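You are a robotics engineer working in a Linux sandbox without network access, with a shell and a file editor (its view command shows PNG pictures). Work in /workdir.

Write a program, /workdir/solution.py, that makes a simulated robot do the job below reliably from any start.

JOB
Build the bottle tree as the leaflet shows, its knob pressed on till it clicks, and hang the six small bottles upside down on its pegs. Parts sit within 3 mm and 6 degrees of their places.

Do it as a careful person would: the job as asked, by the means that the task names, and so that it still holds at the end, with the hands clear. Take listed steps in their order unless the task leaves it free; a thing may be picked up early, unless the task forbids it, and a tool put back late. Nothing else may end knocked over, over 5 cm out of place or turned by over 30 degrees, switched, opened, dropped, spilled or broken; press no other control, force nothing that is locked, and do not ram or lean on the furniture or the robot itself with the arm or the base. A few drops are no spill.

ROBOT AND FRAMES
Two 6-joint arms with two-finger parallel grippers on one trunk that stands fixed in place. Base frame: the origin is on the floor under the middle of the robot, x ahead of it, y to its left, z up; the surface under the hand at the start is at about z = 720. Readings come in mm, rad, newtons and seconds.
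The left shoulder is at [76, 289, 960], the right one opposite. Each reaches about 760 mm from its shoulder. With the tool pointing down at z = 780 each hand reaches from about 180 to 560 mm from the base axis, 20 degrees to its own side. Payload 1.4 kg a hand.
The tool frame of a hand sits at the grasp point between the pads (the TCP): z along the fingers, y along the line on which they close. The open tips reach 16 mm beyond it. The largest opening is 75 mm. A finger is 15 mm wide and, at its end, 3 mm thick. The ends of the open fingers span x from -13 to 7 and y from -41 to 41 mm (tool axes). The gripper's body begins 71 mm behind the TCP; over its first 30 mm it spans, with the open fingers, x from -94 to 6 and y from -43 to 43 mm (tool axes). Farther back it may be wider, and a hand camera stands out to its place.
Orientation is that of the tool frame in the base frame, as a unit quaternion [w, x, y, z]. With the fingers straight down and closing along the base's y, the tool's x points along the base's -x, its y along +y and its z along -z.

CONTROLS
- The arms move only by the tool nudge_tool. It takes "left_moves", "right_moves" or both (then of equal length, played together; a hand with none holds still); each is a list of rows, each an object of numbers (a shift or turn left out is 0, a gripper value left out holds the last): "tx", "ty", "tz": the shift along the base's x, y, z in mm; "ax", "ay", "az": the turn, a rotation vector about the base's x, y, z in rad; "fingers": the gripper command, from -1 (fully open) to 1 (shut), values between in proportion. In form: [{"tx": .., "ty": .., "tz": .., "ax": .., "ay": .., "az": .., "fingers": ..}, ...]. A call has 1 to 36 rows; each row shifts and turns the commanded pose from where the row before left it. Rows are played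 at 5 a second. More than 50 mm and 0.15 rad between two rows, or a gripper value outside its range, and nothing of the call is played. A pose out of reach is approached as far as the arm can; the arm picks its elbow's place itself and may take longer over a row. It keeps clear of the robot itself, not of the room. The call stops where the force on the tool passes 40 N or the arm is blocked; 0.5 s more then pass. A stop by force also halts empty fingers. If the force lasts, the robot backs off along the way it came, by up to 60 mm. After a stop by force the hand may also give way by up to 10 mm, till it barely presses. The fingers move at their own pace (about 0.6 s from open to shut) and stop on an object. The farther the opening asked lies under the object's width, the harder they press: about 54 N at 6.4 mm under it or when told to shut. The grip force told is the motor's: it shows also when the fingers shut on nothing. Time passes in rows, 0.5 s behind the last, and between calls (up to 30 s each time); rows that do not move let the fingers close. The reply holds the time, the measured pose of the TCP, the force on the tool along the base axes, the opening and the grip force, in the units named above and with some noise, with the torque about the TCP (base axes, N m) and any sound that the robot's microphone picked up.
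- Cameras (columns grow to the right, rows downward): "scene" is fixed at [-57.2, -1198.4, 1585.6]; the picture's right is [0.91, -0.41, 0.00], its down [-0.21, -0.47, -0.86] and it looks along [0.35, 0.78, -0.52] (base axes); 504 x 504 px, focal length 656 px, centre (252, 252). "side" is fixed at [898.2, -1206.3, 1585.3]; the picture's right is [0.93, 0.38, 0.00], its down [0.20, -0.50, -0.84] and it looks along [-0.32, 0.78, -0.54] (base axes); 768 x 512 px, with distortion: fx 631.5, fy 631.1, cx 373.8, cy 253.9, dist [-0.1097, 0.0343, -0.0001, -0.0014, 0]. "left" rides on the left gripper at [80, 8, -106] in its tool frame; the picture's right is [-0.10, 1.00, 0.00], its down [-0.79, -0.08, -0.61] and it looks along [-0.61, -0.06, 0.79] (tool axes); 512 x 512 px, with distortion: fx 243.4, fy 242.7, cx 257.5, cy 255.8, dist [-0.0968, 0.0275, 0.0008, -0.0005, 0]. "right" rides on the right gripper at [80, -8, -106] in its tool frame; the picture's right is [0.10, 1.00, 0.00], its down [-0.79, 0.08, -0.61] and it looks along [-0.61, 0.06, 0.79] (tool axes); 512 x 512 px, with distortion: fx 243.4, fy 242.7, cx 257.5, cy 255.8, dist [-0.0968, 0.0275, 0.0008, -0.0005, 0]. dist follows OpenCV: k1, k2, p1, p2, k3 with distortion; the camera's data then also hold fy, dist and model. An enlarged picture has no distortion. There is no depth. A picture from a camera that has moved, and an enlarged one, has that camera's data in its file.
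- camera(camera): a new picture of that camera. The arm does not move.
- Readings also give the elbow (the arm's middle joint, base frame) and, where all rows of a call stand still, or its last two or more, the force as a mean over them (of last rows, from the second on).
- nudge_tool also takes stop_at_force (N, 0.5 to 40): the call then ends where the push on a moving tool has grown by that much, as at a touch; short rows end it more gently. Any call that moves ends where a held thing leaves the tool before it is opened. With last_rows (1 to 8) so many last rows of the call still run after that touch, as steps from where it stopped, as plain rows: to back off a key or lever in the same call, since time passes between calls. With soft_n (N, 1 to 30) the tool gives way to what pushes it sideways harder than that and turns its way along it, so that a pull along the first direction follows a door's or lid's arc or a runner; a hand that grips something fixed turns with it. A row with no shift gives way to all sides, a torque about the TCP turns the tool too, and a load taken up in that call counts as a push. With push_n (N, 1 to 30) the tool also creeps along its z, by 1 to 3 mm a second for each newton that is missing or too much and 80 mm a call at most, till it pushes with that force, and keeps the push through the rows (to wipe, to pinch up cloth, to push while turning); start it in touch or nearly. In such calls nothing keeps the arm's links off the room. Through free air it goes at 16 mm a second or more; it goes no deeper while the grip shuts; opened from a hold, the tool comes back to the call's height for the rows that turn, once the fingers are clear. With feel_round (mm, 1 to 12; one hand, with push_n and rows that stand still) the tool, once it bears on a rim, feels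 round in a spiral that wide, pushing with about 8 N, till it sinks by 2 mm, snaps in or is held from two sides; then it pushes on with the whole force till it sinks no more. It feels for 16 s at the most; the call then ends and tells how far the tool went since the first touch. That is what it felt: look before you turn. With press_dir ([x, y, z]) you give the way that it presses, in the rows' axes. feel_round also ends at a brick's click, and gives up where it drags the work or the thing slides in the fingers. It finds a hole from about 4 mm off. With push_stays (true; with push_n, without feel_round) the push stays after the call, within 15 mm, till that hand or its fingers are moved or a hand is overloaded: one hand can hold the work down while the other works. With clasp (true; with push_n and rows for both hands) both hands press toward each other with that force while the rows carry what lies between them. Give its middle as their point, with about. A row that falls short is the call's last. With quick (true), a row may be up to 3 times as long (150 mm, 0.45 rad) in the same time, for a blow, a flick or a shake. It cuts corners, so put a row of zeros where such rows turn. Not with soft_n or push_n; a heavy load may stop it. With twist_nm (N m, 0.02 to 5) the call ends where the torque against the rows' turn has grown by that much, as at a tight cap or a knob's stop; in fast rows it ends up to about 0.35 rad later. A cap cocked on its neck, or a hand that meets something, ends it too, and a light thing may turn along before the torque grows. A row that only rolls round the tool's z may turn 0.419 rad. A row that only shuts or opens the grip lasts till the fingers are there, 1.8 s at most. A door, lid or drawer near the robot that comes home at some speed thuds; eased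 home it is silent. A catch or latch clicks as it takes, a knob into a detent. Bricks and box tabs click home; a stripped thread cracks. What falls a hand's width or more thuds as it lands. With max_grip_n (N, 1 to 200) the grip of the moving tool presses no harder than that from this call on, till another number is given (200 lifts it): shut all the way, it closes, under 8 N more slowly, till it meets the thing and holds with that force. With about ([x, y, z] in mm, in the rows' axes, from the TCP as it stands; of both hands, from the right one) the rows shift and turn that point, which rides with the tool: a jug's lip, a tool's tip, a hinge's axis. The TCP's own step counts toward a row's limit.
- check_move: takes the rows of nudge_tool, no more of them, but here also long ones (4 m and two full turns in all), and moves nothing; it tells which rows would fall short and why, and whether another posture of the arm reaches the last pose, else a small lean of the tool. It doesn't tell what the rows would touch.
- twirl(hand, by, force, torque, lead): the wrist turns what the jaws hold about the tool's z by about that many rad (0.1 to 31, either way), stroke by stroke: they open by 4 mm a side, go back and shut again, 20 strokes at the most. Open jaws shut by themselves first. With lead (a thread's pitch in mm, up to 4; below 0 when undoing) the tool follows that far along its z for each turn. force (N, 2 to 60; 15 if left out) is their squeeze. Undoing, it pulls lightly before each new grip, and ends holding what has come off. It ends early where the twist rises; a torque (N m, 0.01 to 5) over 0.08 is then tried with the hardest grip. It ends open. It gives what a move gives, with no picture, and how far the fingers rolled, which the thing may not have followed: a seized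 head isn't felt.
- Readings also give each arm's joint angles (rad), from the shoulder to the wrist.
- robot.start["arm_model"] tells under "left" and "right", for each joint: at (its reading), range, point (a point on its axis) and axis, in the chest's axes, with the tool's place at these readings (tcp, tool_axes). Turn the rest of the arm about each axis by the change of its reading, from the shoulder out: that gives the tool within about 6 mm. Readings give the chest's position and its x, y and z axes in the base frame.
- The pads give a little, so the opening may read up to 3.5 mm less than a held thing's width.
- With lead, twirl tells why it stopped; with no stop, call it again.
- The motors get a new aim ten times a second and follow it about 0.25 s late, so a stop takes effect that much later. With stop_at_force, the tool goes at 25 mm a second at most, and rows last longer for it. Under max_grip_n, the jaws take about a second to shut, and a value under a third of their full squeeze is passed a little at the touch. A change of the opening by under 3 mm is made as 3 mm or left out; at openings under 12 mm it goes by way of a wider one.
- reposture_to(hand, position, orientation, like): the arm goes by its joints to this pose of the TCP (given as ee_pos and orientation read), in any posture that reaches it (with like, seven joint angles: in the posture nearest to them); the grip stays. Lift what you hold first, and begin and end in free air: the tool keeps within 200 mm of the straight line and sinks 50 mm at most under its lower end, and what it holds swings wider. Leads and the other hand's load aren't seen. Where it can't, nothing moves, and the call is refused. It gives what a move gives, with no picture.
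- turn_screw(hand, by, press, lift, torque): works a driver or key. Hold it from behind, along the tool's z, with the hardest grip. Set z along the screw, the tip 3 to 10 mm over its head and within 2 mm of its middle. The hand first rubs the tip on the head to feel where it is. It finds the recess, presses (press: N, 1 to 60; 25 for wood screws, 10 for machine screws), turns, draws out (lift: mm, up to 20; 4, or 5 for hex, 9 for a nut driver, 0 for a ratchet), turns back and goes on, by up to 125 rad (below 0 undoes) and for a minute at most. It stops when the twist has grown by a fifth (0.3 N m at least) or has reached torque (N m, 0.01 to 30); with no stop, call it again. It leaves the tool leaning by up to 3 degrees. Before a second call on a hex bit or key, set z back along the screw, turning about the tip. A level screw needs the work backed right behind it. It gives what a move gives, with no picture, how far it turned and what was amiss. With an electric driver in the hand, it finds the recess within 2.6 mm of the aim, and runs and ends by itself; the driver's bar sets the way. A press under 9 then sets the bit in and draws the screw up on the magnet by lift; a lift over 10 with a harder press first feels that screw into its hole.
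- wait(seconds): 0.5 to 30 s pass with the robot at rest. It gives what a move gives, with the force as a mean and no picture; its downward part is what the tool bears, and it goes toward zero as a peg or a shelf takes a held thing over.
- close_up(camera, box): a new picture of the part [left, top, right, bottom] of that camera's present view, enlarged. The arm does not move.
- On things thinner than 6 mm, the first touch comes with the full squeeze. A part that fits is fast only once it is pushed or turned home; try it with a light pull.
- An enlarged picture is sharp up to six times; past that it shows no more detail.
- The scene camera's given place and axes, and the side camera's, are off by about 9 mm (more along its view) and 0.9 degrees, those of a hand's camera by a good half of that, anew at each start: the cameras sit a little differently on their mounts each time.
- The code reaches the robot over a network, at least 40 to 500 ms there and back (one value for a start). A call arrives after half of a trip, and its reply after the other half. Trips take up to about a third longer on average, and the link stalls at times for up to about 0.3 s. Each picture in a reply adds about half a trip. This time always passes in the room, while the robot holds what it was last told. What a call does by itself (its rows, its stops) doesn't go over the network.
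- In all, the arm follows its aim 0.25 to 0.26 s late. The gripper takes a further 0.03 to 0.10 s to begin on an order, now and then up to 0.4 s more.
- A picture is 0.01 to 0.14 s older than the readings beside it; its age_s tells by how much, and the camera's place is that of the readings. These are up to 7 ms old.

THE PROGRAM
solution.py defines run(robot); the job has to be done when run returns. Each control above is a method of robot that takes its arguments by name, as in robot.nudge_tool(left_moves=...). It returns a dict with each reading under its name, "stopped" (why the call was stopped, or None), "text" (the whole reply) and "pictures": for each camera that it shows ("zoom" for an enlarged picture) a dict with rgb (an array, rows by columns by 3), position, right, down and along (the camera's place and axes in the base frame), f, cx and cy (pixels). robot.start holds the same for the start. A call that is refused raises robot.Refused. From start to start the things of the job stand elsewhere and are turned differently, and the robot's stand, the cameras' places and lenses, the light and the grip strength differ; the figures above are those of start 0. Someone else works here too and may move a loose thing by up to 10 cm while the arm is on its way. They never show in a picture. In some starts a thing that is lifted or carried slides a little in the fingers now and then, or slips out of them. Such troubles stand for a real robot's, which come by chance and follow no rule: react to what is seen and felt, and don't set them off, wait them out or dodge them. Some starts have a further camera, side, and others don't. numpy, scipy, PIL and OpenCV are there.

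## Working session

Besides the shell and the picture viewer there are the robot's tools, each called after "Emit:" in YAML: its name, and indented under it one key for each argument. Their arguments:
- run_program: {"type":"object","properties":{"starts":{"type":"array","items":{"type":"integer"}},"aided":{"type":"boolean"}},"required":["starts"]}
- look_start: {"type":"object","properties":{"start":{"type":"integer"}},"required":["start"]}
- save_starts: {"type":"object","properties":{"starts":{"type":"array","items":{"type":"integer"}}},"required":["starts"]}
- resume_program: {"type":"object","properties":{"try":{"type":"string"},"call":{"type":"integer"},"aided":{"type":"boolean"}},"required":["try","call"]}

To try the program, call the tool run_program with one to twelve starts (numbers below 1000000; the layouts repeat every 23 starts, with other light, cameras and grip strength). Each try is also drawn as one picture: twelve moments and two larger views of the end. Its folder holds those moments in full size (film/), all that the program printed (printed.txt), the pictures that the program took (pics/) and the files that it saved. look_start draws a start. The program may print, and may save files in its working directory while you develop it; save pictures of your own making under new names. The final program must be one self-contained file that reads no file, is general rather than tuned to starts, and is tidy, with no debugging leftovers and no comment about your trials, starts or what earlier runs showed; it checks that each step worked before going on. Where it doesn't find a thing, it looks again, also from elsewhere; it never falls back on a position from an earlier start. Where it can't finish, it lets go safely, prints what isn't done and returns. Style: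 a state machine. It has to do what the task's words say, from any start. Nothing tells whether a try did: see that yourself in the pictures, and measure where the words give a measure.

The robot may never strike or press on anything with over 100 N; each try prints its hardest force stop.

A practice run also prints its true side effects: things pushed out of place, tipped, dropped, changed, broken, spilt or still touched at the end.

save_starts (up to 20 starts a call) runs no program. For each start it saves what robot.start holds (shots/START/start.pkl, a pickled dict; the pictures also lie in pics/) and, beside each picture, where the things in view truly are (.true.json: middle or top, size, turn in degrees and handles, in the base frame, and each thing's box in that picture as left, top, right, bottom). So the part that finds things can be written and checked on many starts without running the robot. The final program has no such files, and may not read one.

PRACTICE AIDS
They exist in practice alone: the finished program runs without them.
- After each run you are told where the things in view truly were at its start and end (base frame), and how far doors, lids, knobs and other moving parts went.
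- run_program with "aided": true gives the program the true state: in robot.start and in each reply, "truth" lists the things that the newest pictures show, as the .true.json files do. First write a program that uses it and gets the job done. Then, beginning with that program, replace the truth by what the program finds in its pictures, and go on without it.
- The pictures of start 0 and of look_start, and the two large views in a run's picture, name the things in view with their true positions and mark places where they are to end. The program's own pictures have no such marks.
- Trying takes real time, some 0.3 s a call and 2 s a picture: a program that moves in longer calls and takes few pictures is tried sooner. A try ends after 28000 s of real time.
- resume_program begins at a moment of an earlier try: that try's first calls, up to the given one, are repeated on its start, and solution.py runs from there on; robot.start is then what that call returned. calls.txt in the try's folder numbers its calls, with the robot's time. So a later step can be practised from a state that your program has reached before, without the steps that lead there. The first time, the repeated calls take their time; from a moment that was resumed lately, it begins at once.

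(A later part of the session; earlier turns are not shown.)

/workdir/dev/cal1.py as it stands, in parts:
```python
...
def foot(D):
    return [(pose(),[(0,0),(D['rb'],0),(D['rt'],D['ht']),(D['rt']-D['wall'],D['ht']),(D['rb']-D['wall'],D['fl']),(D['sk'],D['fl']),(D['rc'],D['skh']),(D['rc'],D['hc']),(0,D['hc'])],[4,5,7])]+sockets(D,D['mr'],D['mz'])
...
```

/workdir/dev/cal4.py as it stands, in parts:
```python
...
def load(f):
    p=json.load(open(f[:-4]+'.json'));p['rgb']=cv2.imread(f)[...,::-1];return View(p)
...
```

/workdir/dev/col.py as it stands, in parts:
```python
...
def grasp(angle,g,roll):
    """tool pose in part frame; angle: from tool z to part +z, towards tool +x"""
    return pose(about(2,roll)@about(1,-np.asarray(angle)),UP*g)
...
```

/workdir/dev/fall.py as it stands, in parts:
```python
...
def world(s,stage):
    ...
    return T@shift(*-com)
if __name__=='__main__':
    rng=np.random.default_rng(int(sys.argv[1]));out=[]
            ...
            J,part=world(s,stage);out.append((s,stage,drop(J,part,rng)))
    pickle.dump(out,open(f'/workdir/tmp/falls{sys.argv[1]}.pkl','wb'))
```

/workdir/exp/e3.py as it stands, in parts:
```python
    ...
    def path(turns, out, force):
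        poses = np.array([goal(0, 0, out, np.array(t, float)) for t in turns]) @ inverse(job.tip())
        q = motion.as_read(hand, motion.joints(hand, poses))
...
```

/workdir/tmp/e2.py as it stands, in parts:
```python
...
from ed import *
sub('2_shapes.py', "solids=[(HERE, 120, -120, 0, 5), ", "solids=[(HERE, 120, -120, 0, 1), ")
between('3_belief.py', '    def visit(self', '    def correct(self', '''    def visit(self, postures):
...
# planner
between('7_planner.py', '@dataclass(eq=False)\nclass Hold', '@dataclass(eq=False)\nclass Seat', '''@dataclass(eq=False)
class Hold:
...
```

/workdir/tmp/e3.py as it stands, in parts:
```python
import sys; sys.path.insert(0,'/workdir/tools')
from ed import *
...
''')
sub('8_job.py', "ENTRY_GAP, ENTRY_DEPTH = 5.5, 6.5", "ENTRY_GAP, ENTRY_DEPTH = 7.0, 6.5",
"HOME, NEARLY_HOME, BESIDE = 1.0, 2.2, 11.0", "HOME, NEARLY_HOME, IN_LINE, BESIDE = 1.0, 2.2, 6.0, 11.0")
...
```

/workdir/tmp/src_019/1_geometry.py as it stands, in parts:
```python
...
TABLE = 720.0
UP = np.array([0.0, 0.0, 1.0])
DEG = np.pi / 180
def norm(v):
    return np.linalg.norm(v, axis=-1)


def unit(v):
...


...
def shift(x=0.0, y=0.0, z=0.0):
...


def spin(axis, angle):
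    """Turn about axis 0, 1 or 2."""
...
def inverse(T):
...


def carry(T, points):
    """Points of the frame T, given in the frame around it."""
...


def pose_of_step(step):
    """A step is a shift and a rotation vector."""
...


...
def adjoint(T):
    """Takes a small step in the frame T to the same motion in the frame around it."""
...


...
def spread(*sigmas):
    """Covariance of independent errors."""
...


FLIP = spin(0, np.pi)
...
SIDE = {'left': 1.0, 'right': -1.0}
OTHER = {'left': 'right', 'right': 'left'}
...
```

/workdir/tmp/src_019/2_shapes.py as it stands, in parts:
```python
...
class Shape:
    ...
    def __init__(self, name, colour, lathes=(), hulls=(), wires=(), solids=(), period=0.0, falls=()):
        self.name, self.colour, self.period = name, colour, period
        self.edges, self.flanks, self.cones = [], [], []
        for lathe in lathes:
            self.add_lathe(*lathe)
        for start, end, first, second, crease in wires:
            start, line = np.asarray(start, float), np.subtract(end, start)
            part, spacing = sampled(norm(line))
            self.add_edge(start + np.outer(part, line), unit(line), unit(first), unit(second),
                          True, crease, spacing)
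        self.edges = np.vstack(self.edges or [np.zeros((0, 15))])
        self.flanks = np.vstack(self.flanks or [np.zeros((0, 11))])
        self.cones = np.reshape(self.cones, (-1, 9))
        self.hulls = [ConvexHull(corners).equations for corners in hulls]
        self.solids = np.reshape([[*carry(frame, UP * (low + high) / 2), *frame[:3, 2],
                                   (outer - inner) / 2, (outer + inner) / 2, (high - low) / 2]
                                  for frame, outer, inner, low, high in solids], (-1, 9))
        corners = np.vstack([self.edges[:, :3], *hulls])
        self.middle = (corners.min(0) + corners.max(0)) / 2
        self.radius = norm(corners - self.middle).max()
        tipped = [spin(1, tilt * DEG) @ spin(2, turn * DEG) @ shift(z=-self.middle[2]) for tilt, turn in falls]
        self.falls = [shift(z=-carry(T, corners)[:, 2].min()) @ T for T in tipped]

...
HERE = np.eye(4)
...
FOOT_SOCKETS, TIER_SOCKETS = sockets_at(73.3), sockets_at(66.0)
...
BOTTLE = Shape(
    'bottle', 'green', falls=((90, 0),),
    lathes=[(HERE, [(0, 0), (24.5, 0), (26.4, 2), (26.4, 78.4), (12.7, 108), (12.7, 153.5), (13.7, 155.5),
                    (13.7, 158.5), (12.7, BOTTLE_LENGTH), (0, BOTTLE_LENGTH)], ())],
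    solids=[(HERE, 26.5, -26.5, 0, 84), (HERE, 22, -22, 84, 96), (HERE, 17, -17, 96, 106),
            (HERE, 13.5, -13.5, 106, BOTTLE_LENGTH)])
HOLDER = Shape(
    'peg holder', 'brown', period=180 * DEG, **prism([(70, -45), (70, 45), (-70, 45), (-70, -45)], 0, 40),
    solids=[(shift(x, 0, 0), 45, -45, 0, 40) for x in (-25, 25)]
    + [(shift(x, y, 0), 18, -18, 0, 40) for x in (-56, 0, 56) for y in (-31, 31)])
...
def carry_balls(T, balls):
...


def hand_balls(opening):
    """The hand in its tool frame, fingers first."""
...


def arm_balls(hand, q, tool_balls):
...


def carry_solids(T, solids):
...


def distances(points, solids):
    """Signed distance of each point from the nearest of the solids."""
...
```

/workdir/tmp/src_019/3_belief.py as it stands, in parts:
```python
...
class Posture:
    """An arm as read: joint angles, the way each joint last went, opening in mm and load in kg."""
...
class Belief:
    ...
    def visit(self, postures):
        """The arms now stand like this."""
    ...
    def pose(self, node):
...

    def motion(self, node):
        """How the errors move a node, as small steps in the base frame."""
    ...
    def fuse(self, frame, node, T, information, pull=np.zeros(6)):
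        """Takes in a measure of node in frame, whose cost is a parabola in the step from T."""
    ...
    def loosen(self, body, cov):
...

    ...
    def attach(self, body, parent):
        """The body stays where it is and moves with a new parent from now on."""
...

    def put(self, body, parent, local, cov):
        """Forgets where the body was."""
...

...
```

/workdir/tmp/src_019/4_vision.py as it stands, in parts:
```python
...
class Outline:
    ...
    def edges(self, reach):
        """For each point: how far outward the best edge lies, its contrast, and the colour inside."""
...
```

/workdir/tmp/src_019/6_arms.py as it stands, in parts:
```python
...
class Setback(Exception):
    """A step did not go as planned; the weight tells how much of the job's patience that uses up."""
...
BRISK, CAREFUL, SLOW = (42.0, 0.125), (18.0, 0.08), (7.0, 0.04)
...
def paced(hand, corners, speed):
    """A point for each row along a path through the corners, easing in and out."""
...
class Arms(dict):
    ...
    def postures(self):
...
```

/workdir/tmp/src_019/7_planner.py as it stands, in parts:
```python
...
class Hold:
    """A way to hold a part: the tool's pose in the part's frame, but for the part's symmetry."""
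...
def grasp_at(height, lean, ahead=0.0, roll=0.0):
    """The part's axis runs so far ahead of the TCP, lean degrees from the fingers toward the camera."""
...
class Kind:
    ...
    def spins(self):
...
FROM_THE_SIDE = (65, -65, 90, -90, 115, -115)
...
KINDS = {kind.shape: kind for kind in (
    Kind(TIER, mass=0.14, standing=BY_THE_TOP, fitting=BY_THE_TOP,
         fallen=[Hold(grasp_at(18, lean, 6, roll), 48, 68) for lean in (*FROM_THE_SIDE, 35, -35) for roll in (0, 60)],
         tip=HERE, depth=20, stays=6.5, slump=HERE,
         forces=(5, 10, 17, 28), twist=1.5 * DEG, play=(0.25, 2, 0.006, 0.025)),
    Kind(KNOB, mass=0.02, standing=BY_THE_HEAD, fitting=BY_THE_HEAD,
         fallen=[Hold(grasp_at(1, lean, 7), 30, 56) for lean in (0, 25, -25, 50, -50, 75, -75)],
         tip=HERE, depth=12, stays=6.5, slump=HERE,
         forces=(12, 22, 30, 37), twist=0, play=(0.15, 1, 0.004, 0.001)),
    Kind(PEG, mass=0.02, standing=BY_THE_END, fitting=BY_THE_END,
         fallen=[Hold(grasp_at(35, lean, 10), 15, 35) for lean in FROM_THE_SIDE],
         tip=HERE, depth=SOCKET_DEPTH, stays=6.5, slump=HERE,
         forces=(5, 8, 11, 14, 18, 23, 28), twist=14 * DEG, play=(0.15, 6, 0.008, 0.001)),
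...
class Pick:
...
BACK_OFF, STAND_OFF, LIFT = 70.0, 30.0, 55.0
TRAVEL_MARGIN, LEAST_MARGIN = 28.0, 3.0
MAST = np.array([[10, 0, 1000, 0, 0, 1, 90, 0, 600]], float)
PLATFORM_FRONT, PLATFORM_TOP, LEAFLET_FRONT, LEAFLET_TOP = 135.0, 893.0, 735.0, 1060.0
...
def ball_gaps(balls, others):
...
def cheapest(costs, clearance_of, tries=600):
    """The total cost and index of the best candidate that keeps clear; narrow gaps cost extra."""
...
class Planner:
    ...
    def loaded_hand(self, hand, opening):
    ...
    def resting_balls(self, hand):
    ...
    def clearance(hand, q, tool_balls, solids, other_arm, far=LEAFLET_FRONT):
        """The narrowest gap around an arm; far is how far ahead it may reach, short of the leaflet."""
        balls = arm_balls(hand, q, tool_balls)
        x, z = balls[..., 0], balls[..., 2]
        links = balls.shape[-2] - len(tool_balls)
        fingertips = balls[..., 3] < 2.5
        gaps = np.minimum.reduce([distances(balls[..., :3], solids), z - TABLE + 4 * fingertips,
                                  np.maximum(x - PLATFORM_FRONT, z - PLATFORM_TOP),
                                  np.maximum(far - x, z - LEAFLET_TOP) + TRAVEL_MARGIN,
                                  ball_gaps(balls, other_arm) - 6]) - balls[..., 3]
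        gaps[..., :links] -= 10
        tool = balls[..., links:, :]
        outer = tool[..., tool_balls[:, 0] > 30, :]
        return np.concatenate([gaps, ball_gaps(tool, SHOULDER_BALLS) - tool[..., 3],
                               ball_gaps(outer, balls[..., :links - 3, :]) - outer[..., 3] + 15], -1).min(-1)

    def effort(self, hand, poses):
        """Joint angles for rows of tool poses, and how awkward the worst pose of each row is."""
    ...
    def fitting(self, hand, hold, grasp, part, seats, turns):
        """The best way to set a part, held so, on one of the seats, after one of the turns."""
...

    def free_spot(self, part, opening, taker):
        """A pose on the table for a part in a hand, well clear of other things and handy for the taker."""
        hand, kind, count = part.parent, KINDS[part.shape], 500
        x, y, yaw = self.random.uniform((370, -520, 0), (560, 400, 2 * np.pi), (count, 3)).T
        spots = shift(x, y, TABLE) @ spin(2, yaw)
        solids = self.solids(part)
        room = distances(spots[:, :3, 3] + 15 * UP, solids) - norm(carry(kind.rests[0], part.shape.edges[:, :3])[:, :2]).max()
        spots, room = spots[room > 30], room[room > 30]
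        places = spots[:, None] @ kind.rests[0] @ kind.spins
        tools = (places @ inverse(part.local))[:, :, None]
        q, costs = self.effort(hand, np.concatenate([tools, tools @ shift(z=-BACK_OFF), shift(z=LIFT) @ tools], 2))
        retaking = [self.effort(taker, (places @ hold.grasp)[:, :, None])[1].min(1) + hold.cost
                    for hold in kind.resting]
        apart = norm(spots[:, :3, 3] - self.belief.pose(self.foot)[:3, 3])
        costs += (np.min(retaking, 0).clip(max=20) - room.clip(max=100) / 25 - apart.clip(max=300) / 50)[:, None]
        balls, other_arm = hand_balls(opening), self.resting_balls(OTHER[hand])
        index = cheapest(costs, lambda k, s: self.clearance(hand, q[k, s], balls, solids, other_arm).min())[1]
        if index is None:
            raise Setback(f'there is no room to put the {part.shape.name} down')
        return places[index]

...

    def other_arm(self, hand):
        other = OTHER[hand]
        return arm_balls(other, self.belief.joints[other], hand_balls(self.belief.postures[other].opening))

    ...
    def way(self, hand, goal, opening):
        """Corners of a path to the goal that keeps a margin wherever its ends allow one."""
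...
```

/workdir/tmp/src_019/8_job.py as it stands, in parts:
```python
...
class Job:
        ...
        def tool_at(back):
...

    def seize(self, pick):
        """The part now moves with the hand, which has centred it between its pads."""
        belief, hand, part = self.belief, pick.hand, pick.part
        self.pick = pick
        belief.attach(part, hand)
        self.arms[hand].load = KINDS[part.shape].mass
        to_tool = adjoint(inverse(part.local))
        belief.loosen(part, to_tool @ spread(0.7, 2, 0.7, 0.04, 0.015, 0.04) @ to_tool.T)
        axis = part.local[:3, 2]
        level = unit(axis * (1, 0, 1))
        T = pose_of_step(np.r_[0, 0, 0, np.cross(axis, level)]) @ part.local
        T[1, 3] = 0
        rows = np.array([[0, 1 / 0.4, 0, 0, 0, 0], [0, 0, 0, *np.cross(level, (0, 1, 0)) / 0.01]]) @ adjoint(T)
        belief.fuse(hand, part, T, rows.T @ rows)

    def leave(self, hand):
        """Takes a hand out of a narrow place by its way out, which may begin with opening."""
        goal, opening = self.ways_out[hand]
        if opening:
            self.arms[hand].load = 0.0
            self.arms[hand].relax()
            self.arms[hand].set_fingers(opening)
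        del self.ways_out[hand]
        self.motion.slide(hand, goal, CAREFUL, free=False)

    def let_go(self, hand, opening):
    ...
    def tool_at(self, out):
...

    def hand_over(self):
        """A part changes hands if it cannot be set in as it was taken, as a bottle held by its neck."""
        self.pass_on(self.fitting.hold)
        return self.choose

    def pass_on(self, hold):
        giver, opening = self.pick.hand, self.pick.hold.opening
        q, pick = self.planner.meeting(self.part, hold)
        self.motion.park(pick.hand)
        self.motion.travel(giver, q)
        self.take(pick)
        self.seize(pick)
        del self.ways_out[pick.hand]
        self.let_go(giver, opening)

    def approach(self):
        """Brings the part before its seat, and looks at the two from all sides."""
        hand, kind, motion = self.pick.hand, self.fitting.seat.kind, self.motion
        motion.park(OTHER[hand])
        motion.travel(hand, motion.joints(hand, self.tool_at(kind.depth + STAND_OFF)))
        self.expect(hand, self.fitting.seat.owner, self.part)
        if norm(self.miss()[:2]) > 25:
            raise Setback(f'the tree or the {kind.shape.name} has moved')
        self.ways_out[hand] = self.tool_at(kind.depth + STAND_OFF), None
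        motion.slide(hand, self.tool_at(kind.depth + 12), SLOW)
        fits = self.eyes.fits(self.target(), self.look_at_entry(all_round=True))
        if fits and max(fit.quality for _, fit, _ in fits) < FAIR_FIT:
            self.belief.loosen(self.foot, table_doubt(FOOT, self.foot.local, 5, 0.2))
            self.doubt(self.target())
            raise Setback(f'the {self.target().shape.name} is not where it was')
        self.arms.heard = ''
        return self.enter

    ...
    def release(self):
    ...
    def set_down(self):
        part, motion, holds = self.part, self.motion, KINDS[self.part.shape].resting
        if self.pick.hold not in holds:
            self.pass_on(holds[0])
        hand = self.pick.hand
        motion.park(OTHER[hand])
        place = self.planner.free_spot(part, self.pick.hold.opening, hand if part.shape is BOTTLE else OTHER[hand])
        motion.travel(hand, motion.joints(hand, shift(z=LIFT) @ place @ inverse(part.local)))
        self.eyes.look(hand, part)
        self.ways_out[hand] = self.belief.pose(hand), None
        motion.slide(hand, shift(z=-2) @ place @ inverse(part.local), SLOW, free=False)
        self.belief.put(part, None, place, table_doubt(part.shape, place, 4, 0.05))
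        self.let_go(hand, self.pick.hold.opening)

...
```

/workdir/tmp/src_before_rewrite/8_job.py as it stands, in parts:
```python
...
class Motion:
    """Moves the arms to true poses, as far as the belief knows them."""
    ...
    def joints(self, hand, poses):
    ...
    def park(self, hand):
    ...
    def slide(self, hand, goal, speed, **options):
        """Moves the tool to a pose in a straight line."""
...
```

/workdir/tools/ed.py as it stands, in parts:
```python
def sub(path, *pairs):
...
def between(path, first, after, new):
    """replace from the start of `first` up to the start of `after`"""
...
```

```bash
cd /workdir; cat > tmp/e4.py <<'E'
import sys; sys.path.insert(0,'/workdir/tools')
from ed import *
sub('7_planner.py',
'''         fallen=[Hold(grasp_at(18, lean, 6, roll), 48, 68) for lean in (*FROM_THE_SIDE, 35, -35) for roll in (0, 60)],
''', '''         fallen=[Hold(grasp_at(16, lean, 6, roll), 48, 68) for lean in (*FROM_THE_SIDE, 35, -35) for roll in range(0, 120, 20)]
         + [Hold(TIER_SOCKETS[0] @ grasp_at(-7, lean, 4, roll), 27, 44, 3)
            for lean in (180, 150, -150, 120, -120) for roll in range(0, 360, 45)],
''',
'''         fallen=[Hold(grasp_at(1, lean, 7), 30, 56) for lean in (0, 25, -25, 50, -50, 75, -75)],
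''', '''         fallen=[Hold(grasp_at(1, lean, 7), 30, 56) for lean in (0, 25, -25, 50, -50, 75, -75)]
         + [Hold(grasp_at(28, lean, 6), 40, 56, 3) for lean in FROM_THE_SIDE],
''',
'''         fallen=[Hold(grasp_at(35, lean, 10), 15, 35) for lean in FROM_THE_SIDE],
''', '''         fallen=[Hold(grasp_at(height, lean, 10), 15, 31, cost)
                 for height, cost in ((35, 0), (12, 0.5), (58, 2), (102, 4)) for lean in FROM_THE_SIDE],
''')
between('7_planner.py', '    def free_spot(self', '    def other_arm(self', '''    def free_spot(self, pick, rest):
        """A pose on the table for the part in a hand, well clear of other things and easy to take from."""
        hand, part, kind = pick.hand, pick.part, KINDS[pick.part.shape]
        x, y, yaw = self.random.uniform((370, -520, 0), (560, 400, 2 * np.pi), (500, 3)).T
        spots, solids = shift(x, y, TABLE) @ spin(2, yaw), self.solids(part)
        room = distances(spots[:, :3, 3] + 15 * UP, solids) - norm(carry(rest, part.shape.corners)[:, :2]).max()
        spots, room = spots[room > 30], room[room > 30]
        places = spots[:, None] @ rest @ kind.spins
        tools = (places @ inverse(part.local))[:, :, None]
        q, costs = self.effort(hand, np.concatenate([tools, tools @ shift(z=-BACK_OFF), shift(z=LIFT) @ tools], 2))
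        taker = hand if part.shape is BOTTLE else OTHER[hand]
        retaking = [self.effort(taker, (places @ hold.grasp)[:, :, None])[1].min(1) + hold.cost
                    for hold in (kind.standing if rest is HERE else kind.fallen[:12])]
        apart = norm(spots[:, :3, 3] - self.belief.pose(self.foot)[:3, 3])
        costs += (np.min(retaking, 0).clip(max=20) - room.clip(max=100) / 25 - apart.clip(max=300) / 50)[:, None]
        balls, other_arm = hand_balls(pick.hold.opening), self.resting_balls(OTHER[hand])
        index = cheapest(costs, lambda k, s: self.clearance(hand, q[k, s], balls, solids, other_arm).min())[1]
        return places[index] if index else None

    def meeting(self, pick, wanted):
        """Joint angles for the hand that holds a part, and the pick by which the other takes it; or None."""
        giver, taker, part, kind = pick.hand, OTHER[pick.hand], pick.part, KINDS[pick.part.shape]
        giving_hand, taking_hand = hand_balls(pick.hold.opening), hand_balls(wanted.opening)
        beside = carry_balls(part.local @ kind.spins @ wanted.grasp, taking_hand)
        clash = (ball_gaps(beside, giving_hand) - beside[..., 3]).min(1) < HAND_GAP + LEAST_MARGIN
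        if clash.all():
            return None
        x, y, z, *angles = self.random.uniform((340, -250, 880, 50, 20, 0), (540, 250, 1180, 150, 110, 360), (500, 6)).T
        yaw, tilt, turn = np.array(angles) * DEG
        by_its_top = inverse(part.local)[2, 3] > wanted.grasp[2, 3]
        held = (shift(x, y, z) @ spin(2, SIDE[giver] * yaw) @ spin(1, tilt) @ spin(2, turn)
                @ (HERE if by_its_top else FLIP) @ shift(z=-part.shape.middle[2]))[:, None] @ kind.spins
        backs = shift(z=-BACK_OFF * np.array([0, 0.5, 1]))
        given, giving = self.effort(giver, (held @ inverse(part.local))[:, :, None] @ backs)
        taken, taking = self.effort(taker, (held @ wanted.grasp)[:, :, None] @ backs)
        costs = giving[:, :, None] + taking[:, None] + ((z - TABLE) / 150 - 1.5 * np.cos(tilt))[:, None, None]
        costs[:, [np.roll(clash, g) for g in range(len(clash))]] = np.inf
        costs += (costs > costs.min((1, 2), keepdims=True) + 0.02) * 0.5
        solids, loaded = self.solids(part), self.loaded_hand(giver, pick.hold.opening)

        def gap(k, g, t):
            giving_arm = arm_balls(giver, given[k, g, 0], giving_hand)
            taking_arm = arm_balls(taker, taken[k, t, 0], taking_hand)
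            return min(self.clearance(giver, given[k, g], loaded, solids, self.resting_balls(taker)).min() - 20,
                       self.clearance(taker, taken[k, t], taking_hand, solids, NO_BALLS).min() - 15,
                       self.clearance(taker, taken[k, t], taking_hand, MAST, giving_arm).min(),
                       self.clearance(giver, given[k, g], giving_hand, MAST, taking_arm).min())

        index = cheapest(costs, gap, 300)[1]
        if index:
            k, g, t = index
            return given[k, g, 0], Pick(taker, part, wanted, kind.spins[t - g] @ wanted.grasp)

''')
sub('7_planner.py', "TRAVEL_MARGIN, LEAST_MARGIN = 28.0, 3.0\n", "TRAVEL_MARGIN, LEAST_MARGIN, HAND_GAP = 28.0, 3.0, 6.0\nNO_BALLS = np.zeros((1, 4))\n",
"ball_gaps(balls, other_arm) - 6])", "ball_gaps(balls, other_arm) - HAND_GAP])")
sub('2_shapes.py', '''        corners = np.vstack([self.edges[:, :3], *hulls])
''', '''        self.corners = corners = np.vstack([self.edges[self.edges[:, 14] >= 2, :3], *hulls])
''')
between('8_job.py', '    def seize(self', '    def leave(self', '''    def seize(self, pick):
        """The part now moves with the hand, whose pads have centred the round stem that they hold."""
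        belief, hand, part = self.belief, pick.hand, pick.part
        self.pick = pick
        belief.attach(part, hand)
        self.arms[hand].load = KINDS[part.shape].mass
        to_part = adjoint(inverse(part.local))
        belief.loosen(part, to_part @ spread(0.7, 2, 0.7, 0.04, 0.015, 0.04) @ to_part.T)
        stem = min(carry_solids(part.local, part.shape.solids),
                   key=lambda solid: abs(2 * solid[6] - pick.hold.width) + 0.2 * norm(solid[:3]))
        level = unit(stem[3:6] * (1, 0, 1))
        levelled = pose_of_step(np.r_[0, 0, 0, np.cross(stem[3:6], level)])
        T = shift(y=-carry(levelled, stem[:3])[1]) @ levelled @ part.local
        rows = np.array([[0, 1 / 0.4, 0, 0, 0, 0], [0, 0, 0, *np.cross(level, (0, 1, 0)) / 0.01]]) @ adjoint(T)
        belief.fuse(hand, part, T, rows.T @ rows)

''')
between('8_job.py', '    def hand_over(self', '    def approach(self', '''    def hand_over(self):
        """A part changes hands if it cannot be set in as it was taken, as a bottle held by its neck."""
        return self.choose if self.pass_on([self.fitting.hold, *self.fitting.seat.kind.fitting]) else self.put_down

    def pass_on(self, holds):
        """Gives the part to the other hand, in the first of the holds that there is room for."""
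        giver, opening = self.pick.hand, self.pick.hold.opening
        for q, pick in filter(None, (self.planner.meeting(self.pick, hold) for hold in holds)):
            self.motion.park(pick.hand)
            self.motion.travel(giver, q)
            self.take(pick)
            self.seize(pick)
            del self.ways_out[pick.hand]
            self.let_go(giver, opening)
            return True
        return False

''')
sub('8_job.py', '''        part, motion, holds = self.part, self.motion, KINDS[self.part.shape].resting
        if self.pick.hold not in holds:
            self.pass_on(holds[0])
        hand = self.pick.hand
        motion.park(OTHER[hand])
        place = self.planner.free_spot(part, self.pick.hold.opening, hand if part.shape is BOTTLE else OTHER[hand])
''', '''        part, motion, kind = self.part, self.motion, KINDS[self.part.shape]
        if self.pick.hold in kind.fitting and self.pick.hold not in kind.resting:
            self.pass_on(kind.resting)
        spots = (self.planner.free_spot(self.pick, rest) for rest in kind.rests)
        hand, place = self.pick.hand, next((spot for spot in spots if spot is not None), None)
        if place is None:
            raise Setback(f'there is no room to put the {part.shape.name} down')
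        motion.park(OTHER[hand])
''')
E
python tmp/e4.py; cd dev; export OMP_NUM_THREADS=1 OPENBLAS_NUM_THREADS=1; cat > t_fall.py <<'E'
# dry run of the real states with ideal motion
from fall import *
def ideal(J):
    B,P=J.belief,J.planner;J.rows=0
    def go(h,q,op=None):
        B.visit({**B.postures,h:Posture(q,np.zeros(6),op or B.postures[h].opening)})
    def travel(h,q,op=None): J.rows+=len(paced(h,P.way(h,q,max(op or 0,B.postures[h].opening)),BRISK));go(h,q,op)
    J.motion.travel=travel
    J.motion.slide=lambda h,T,*a,**k:go(h,Motion.joints(h,T))
    J.motion.sweep=lambda h,T,*a,**k:go(h,Motion.joints(h,T)[-1])
    def take(p):
        G=B.pose(p.part)@p.grasp;travel(p.hand,Motion.joints(p.hand,G@shift(z=-70)),p.hold.opening);J.ways_out[p.hand]=B.pose(p.hand),p.hold.opening;go(p.hand,Motion.joints(p.hand,G),p.hold.width)
    J.take=take;J.expect=lambda *a:None
    for h,a in J.arms.items(): a.relax=lambda:None;a.set_fingers=lambda o,h=h:go(h,B.joints[h],o)
    def approach():
        h=J.pick.hand;J.motion.park(OTHER[h]);travel(h,Motion.joints(h,J.tool_at(J.fitting.seat.kind.depth+30)));J.motion.slide(h,J.tool_at(0));J.release()
        J.setbacks,J.turns,J.unchecked=[],0,False;return J.choose
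    J.approach=approach
def play(J,until):
    st,o=J.choose,''
    try:
        while not until() and len(o)<600:
            n=st.__name__
            if n in('give_up','inspect'): return o+n
            st=st()
            if n!='choose':
                k=KINDS[J.part.shape];o+=n[:4]+(':'+J.pick.hand[0]+(str(k.fallen.index(J.pick.hold)) if J.pick.hold in k.fallen else '') if n=='fetch' else '')+' '
    except Setback as e: o+='!!'+str(e)
    return o
if __name__=='__main__':
    import collections;C=collections.Counter()
    for i,(s,stage,T) in enumerate(pickle.load(open(f'/workdir/tmp/falls{sys.argv[1]}.pkl','rb'))):
        if sys.argv[2:] and str(i) not in sys.argv[2:]: continue
        J,part=world(s,stage);J.belief.put(part,None,T,np.eye(6));ideal(J);t0=time.time()
        old=J.planner.picks;J.planner.picks=lambda g:old([[part]])
        o=play(J,lambda:isinstance(part.parent,Body));ok=isinstance(part.parent,Body);C[part.shape.name,ok]+=1
        m=carry(T,part.shape.middle*UP)
        if not ok or 'put_' in o or time.time()-t0>15: print(i,s,part.shape.name,m.round(),'r%.0f h%.0f up%.2f'%(norm((m-J.foot.local[:3,3])[:2]),distances(m[None],carry_solids(J.holder.local,HOLDER.solids))[0],T[2,2]),o[:90],'%.0fs'%(time.time()-t0),flush=True)
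    print(sorted(C.items()))
E
time (timeout 560 python t_fall.py 0 > ../tmp/p1.txt 2>&1 & timeout 560 python t_fall.py 1 > ../tmp/p2.txt 2>&1; wait); cat ../tmp/p1.txt | cut -c1-170; tail -1 ../tmp/p2.txt
```

```text
2 0 knob [628.  85. 738.] r253 h232 up0.22 !!neither hand can take the knob 0s
3 0 peg [321. -16. 749.] r121 h141 up0.01 fetc:r21 hand put_ fetc:r11 hand put_ fetc:r5 hand put_ fetc:r3 hand appr  5s
5 0 bottle [ 634. -107.  746.] r208 h335 up-0.00 !!neither hand can take the bottle 0s
6 1 upper tier [619. 147. 753.] r215 h103 up0.21 fetc:l64 hand put_ fetc:l appr  2s
8 1 knob [ 587. -113.  743.] r70 h265 up0.22 !!neither hand can take the knob 0s
9 1 peg [529.   9. 732.] r67 h132 up-0.00 !!neither hand can take the peg 0s
10 1 peg [455.  96. 727.] r177 h54 up0.00 !!neither hand can take the peg 0s
14 2 knob [693. 298. 738.] r361 h148 up0.22 !!neither hand can take the knob 0s
22 3 peg [339. 227. 767.] r303 h7 up-0.00 fetc:l23 hand put_ fetc:l2 hand appr  4s
23 3 bottle [645.  -5. 746.] r163 h309 up-0.00 !!neither hand can take the bottle 0s
25 4 upper tier [502.  91. 765.] r116 h145 up0.03 !!neither hand can take the upper tier 0s
27 4 peg [436. 186. 727.] r200 h65 up-0.00 fetc:l21 hand put_ fetc:l2 hand appr  3s
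28 4 peg [452.  56. 732.] r70 h122 up0.00 !!neither hand can take the peg 0s
34 5 peg [433. 152. 727.] r148 h57 up0.00 !!neither hand can take the peg 0s
37 6 upper tier [539. 209. 761.] r156 h59 up0.43 !!neither hand can take the upper tier 0s
38 6 knob [468. 103. 743.] r55 h130 up0.22 !!neither hand can take the knob 0s
44 7 knob [542. 158. 738.] r240 h152 up0.22 fetc:l11 hand put_ fetc:l11 hand put_ fetc:l11 hand put_ fetc:l appr  2s
47 7 bottle [651. -88. 746.] r182 h357 up-0.00 !!neither hand can take the bottle 0s
48 8 upper tier [552. -45. 764.] r84 h144 up0.35 !!neither hand can take the upper tier 0s
50 8 knob [564.  71. 738.] r201 h88 up0.22 !!neither hand can take the knob 0s
51 8 peg [484.  61. 727.] r196 h26 up-0.00 !!neither hand can take the peg 0s
52 8 peg [509.  63. 727.] r193 h49 up0.00 !!neither hand can take the peg 0s
56 9 knob [417. 458. 738.] r300 h45 up0.22 fetc:l9 hand put_ fetc:l appr  2s
58 9 peg [323. 150. 732.] r75 h197 up0.00 !!neither hand can take the peg 0s
60 10 upper tier [550.  60. 753.] r198 h59 up0.21 fetc:l48 hand put_ fetc:l appr  2s
63 10 peg [ 413. -140.  732.] r46 h230 up0.00 !!neither hand can take the peg 0s
67 11 upper tier [692. 109. 758.] r218 h130 up-0.53 !!neither hand can take the upper tier 0s
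68 11 knob [658. 150. 738.] r246 h98 up1.00 fetc:l put_ fetc:r appr  1s
69 11 peg [613.  74. 727.] r163 h66 up0.00 !!neither hand can take the peg 0s
74 12 knob [473. 136. 738.] r187 h41 up1.00 fetc:l put_ fetc:l appr  1s
79 13 upper tier [622. -19. 753.] r198 h175 up0.21 !!neither hand can take the upper tier 0s
80 13 knob [588. 278. 738.] r452 h128 up0.22 fetc:l11 hand put_ fetc:l5 hand appr  1s
81 13 peg [473.  -4. 727.] r158 h65 up0.00 fetc:l15 hand put_ fetc:l3 hand appr  2s
82 13 peg [374.  69. 727.] r256 h9 up-0.00 fetc:l21 hand put_ fetc:l3 hand appr  2s
88 14 peg [424. 148. 727.] r146 h47 up-0.00 !!neither hand can take the peg 0s
89 14 bottle [553. -15. 768.] r141 h225 up-0.01 !!neither hand can take the bottle 0s
92 15 knob [601. 249. 738.] r254 h24 up0.22 !!neither hand can take the knob 0s
93 15 peg [583.  39. 732.] r71 h164 up-0.00 !!neither hand can take the peg 0s
94 15 peg [467.  65. 732.] r77 h147 up0.00 !!neither hand can take the peg 0s
98 16 knob [539. 333. 738.] r353 h27 up0.22 !!neither hand can take the knob 0s
104 17 knob [427.  32. 743.] r81 h111 up0.22 !!neither hand can take the knob 0s
106 17 peg [339. 121. 727.] r167 h12 up0.00 !!neither hand can take the peg 0s
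109 18 upper tier [569. 125. 753.] r175 h55 up0.21 !!neither hand can take the upper tier 0s
110 18 knob [538.  98. 738.] r151 h47 up0.22 !!neither hand can take the knob 0s
111 18 peg [536.  26. 732.] r81 h113 up0.00 !!neither hand can take the peg 0s
112 18 peg [406. 143. 727.] r250 h17 up0.00 fetc:l21 hand put_ fetc:l3 hand appr  1s
114 19 upper tier [497.  63. 765.] r107 h132 up0.39 fetc:l48 hand !!there is no room to put the upper tier down 1s
115 19 upper tier [490.  40. 764.] r83 h150 up0.35 !!neither hand can take the upper tier 0s
116 19 knob [466. 164. 738.] r203 h30 up1.00 fetc:l put_ fetc:r appr  1s
117 19 peg [510. 186. 727.] r229 h61 up-0.00 !!neither hand can take the peg 0s
118 19 peg [465. 114. 727.] r152 h72 up-0.00 fetc:l21 hand !!there is no room to put the peg down 0s
125 20 bottle [ 586. -304.  746.] r208 h440 up-0.00 !!neither hand can take the bottle 0s
129 21 peg [509.  55. 763.] r70 h190 up-0.61 fetc:r3 !!there is no free way for the right arm 4s
130 21 peg [482.  56. 732.] r81 h180 up0.00 !!neither hand can take the peg 0s
134 22 knob [538. 222. 738.] r173 h173 up0.22 fetc:l10 hand put_ fetc:l appr  1s
136 22 peg [379. 287. 727.] r240 h9 up-0.00 !!neither hand can take the peg 0s
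137 22 bottle [ 483. -162.  746.] r227 h438 up-0.00 !!neither hand can take the bottle 0s
[(('bottle', False), 6), (('bottle', True), 17), (('knob', False), 9), (('knob', True), 14), (('peg', False), 19), (('peg', True), 27), (('upper tier', False), 8), (('upp
[(('bottle', False), 7), (('bottle', True), 16), (('knob', False), 8), (('knob', True), 15), (('peg', False), 26), (('peg', True), 20), (('upper tier', False), 6), (('upper tier', True), 40)]
real	1m50.786s
user	3m35.581s
sys	0m2.883s
```

```bash
cd /workdir; wc -l src/*.py; ls dev tools exp tmp | head -150
```

```text
   175 src/1_geometry.py
   259 src/2_shapes.py
   158 src/3_belief.py
   265 src/4_vision.py
   266 src/5_eyes.py
   238 src/6_arms.py
   468 src/7_planner.py
   557 src/8_job.py
   218 src/debug.py
  2604 total
dev:
cal1.py
cal2.py
cal3.py
cal4.py
cal5.py
cal6.py
col.py
collect.py
crop.py
d_way.py
exp1.py
fall.py
finger.py
grip.py
kin.py
load.py
moves.py
ovs.py
prof.py
reach1.py
reach2.py
replay.py
resid.py
rests.py
show.py
stiff.py
stiff2.py
stiff3.py
sysid.py
sysid2.py
t_b.py
t_fall.py
t_holds.py
t_insp.py
t_plan.py
t_smoke.py
t_survey.py
t_sync.py
t_up.py
tmp_a.py
vis0.py

exp:
e1.py
e2.py
e3.py
r.py

tmp:
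a.py
a.txt
b.txt
c0.png
c1.png
c12.png
c13.png
c3.png
c4.png
c5.png
c6.png
c7.png
c8.png
c9.png
cal2.pkl
cal3.pkl
cal5.pkl
e1.py
e2.py
e3.py
e4.py
falls0.pkl
falls1.pkl
i10.jpg
i11.jpg
i12.jpg
i13.jpg
i30.jpg
i31.jpg
i32.jpg
i33.jpg
i90.jpg
i91.jpg
i92.jpg
i93.jpg
m.jpg
m.png
m1.png
m2.png
moves.pkl
o1.txt
o2.txt
o582.jpg
o583.jpg
o584.jpg
o585.jpg
p1.txt
p2.txt
src_017
src_018
src_019
src_before_rewrite
views_012_start0.pkl
views_012_start16.pkl
views_012_start4.pkl
views_012_start6.pkl
x

tools:
build.py
ed.py
ins.py
lg.sh
mont.py
summ.py
```

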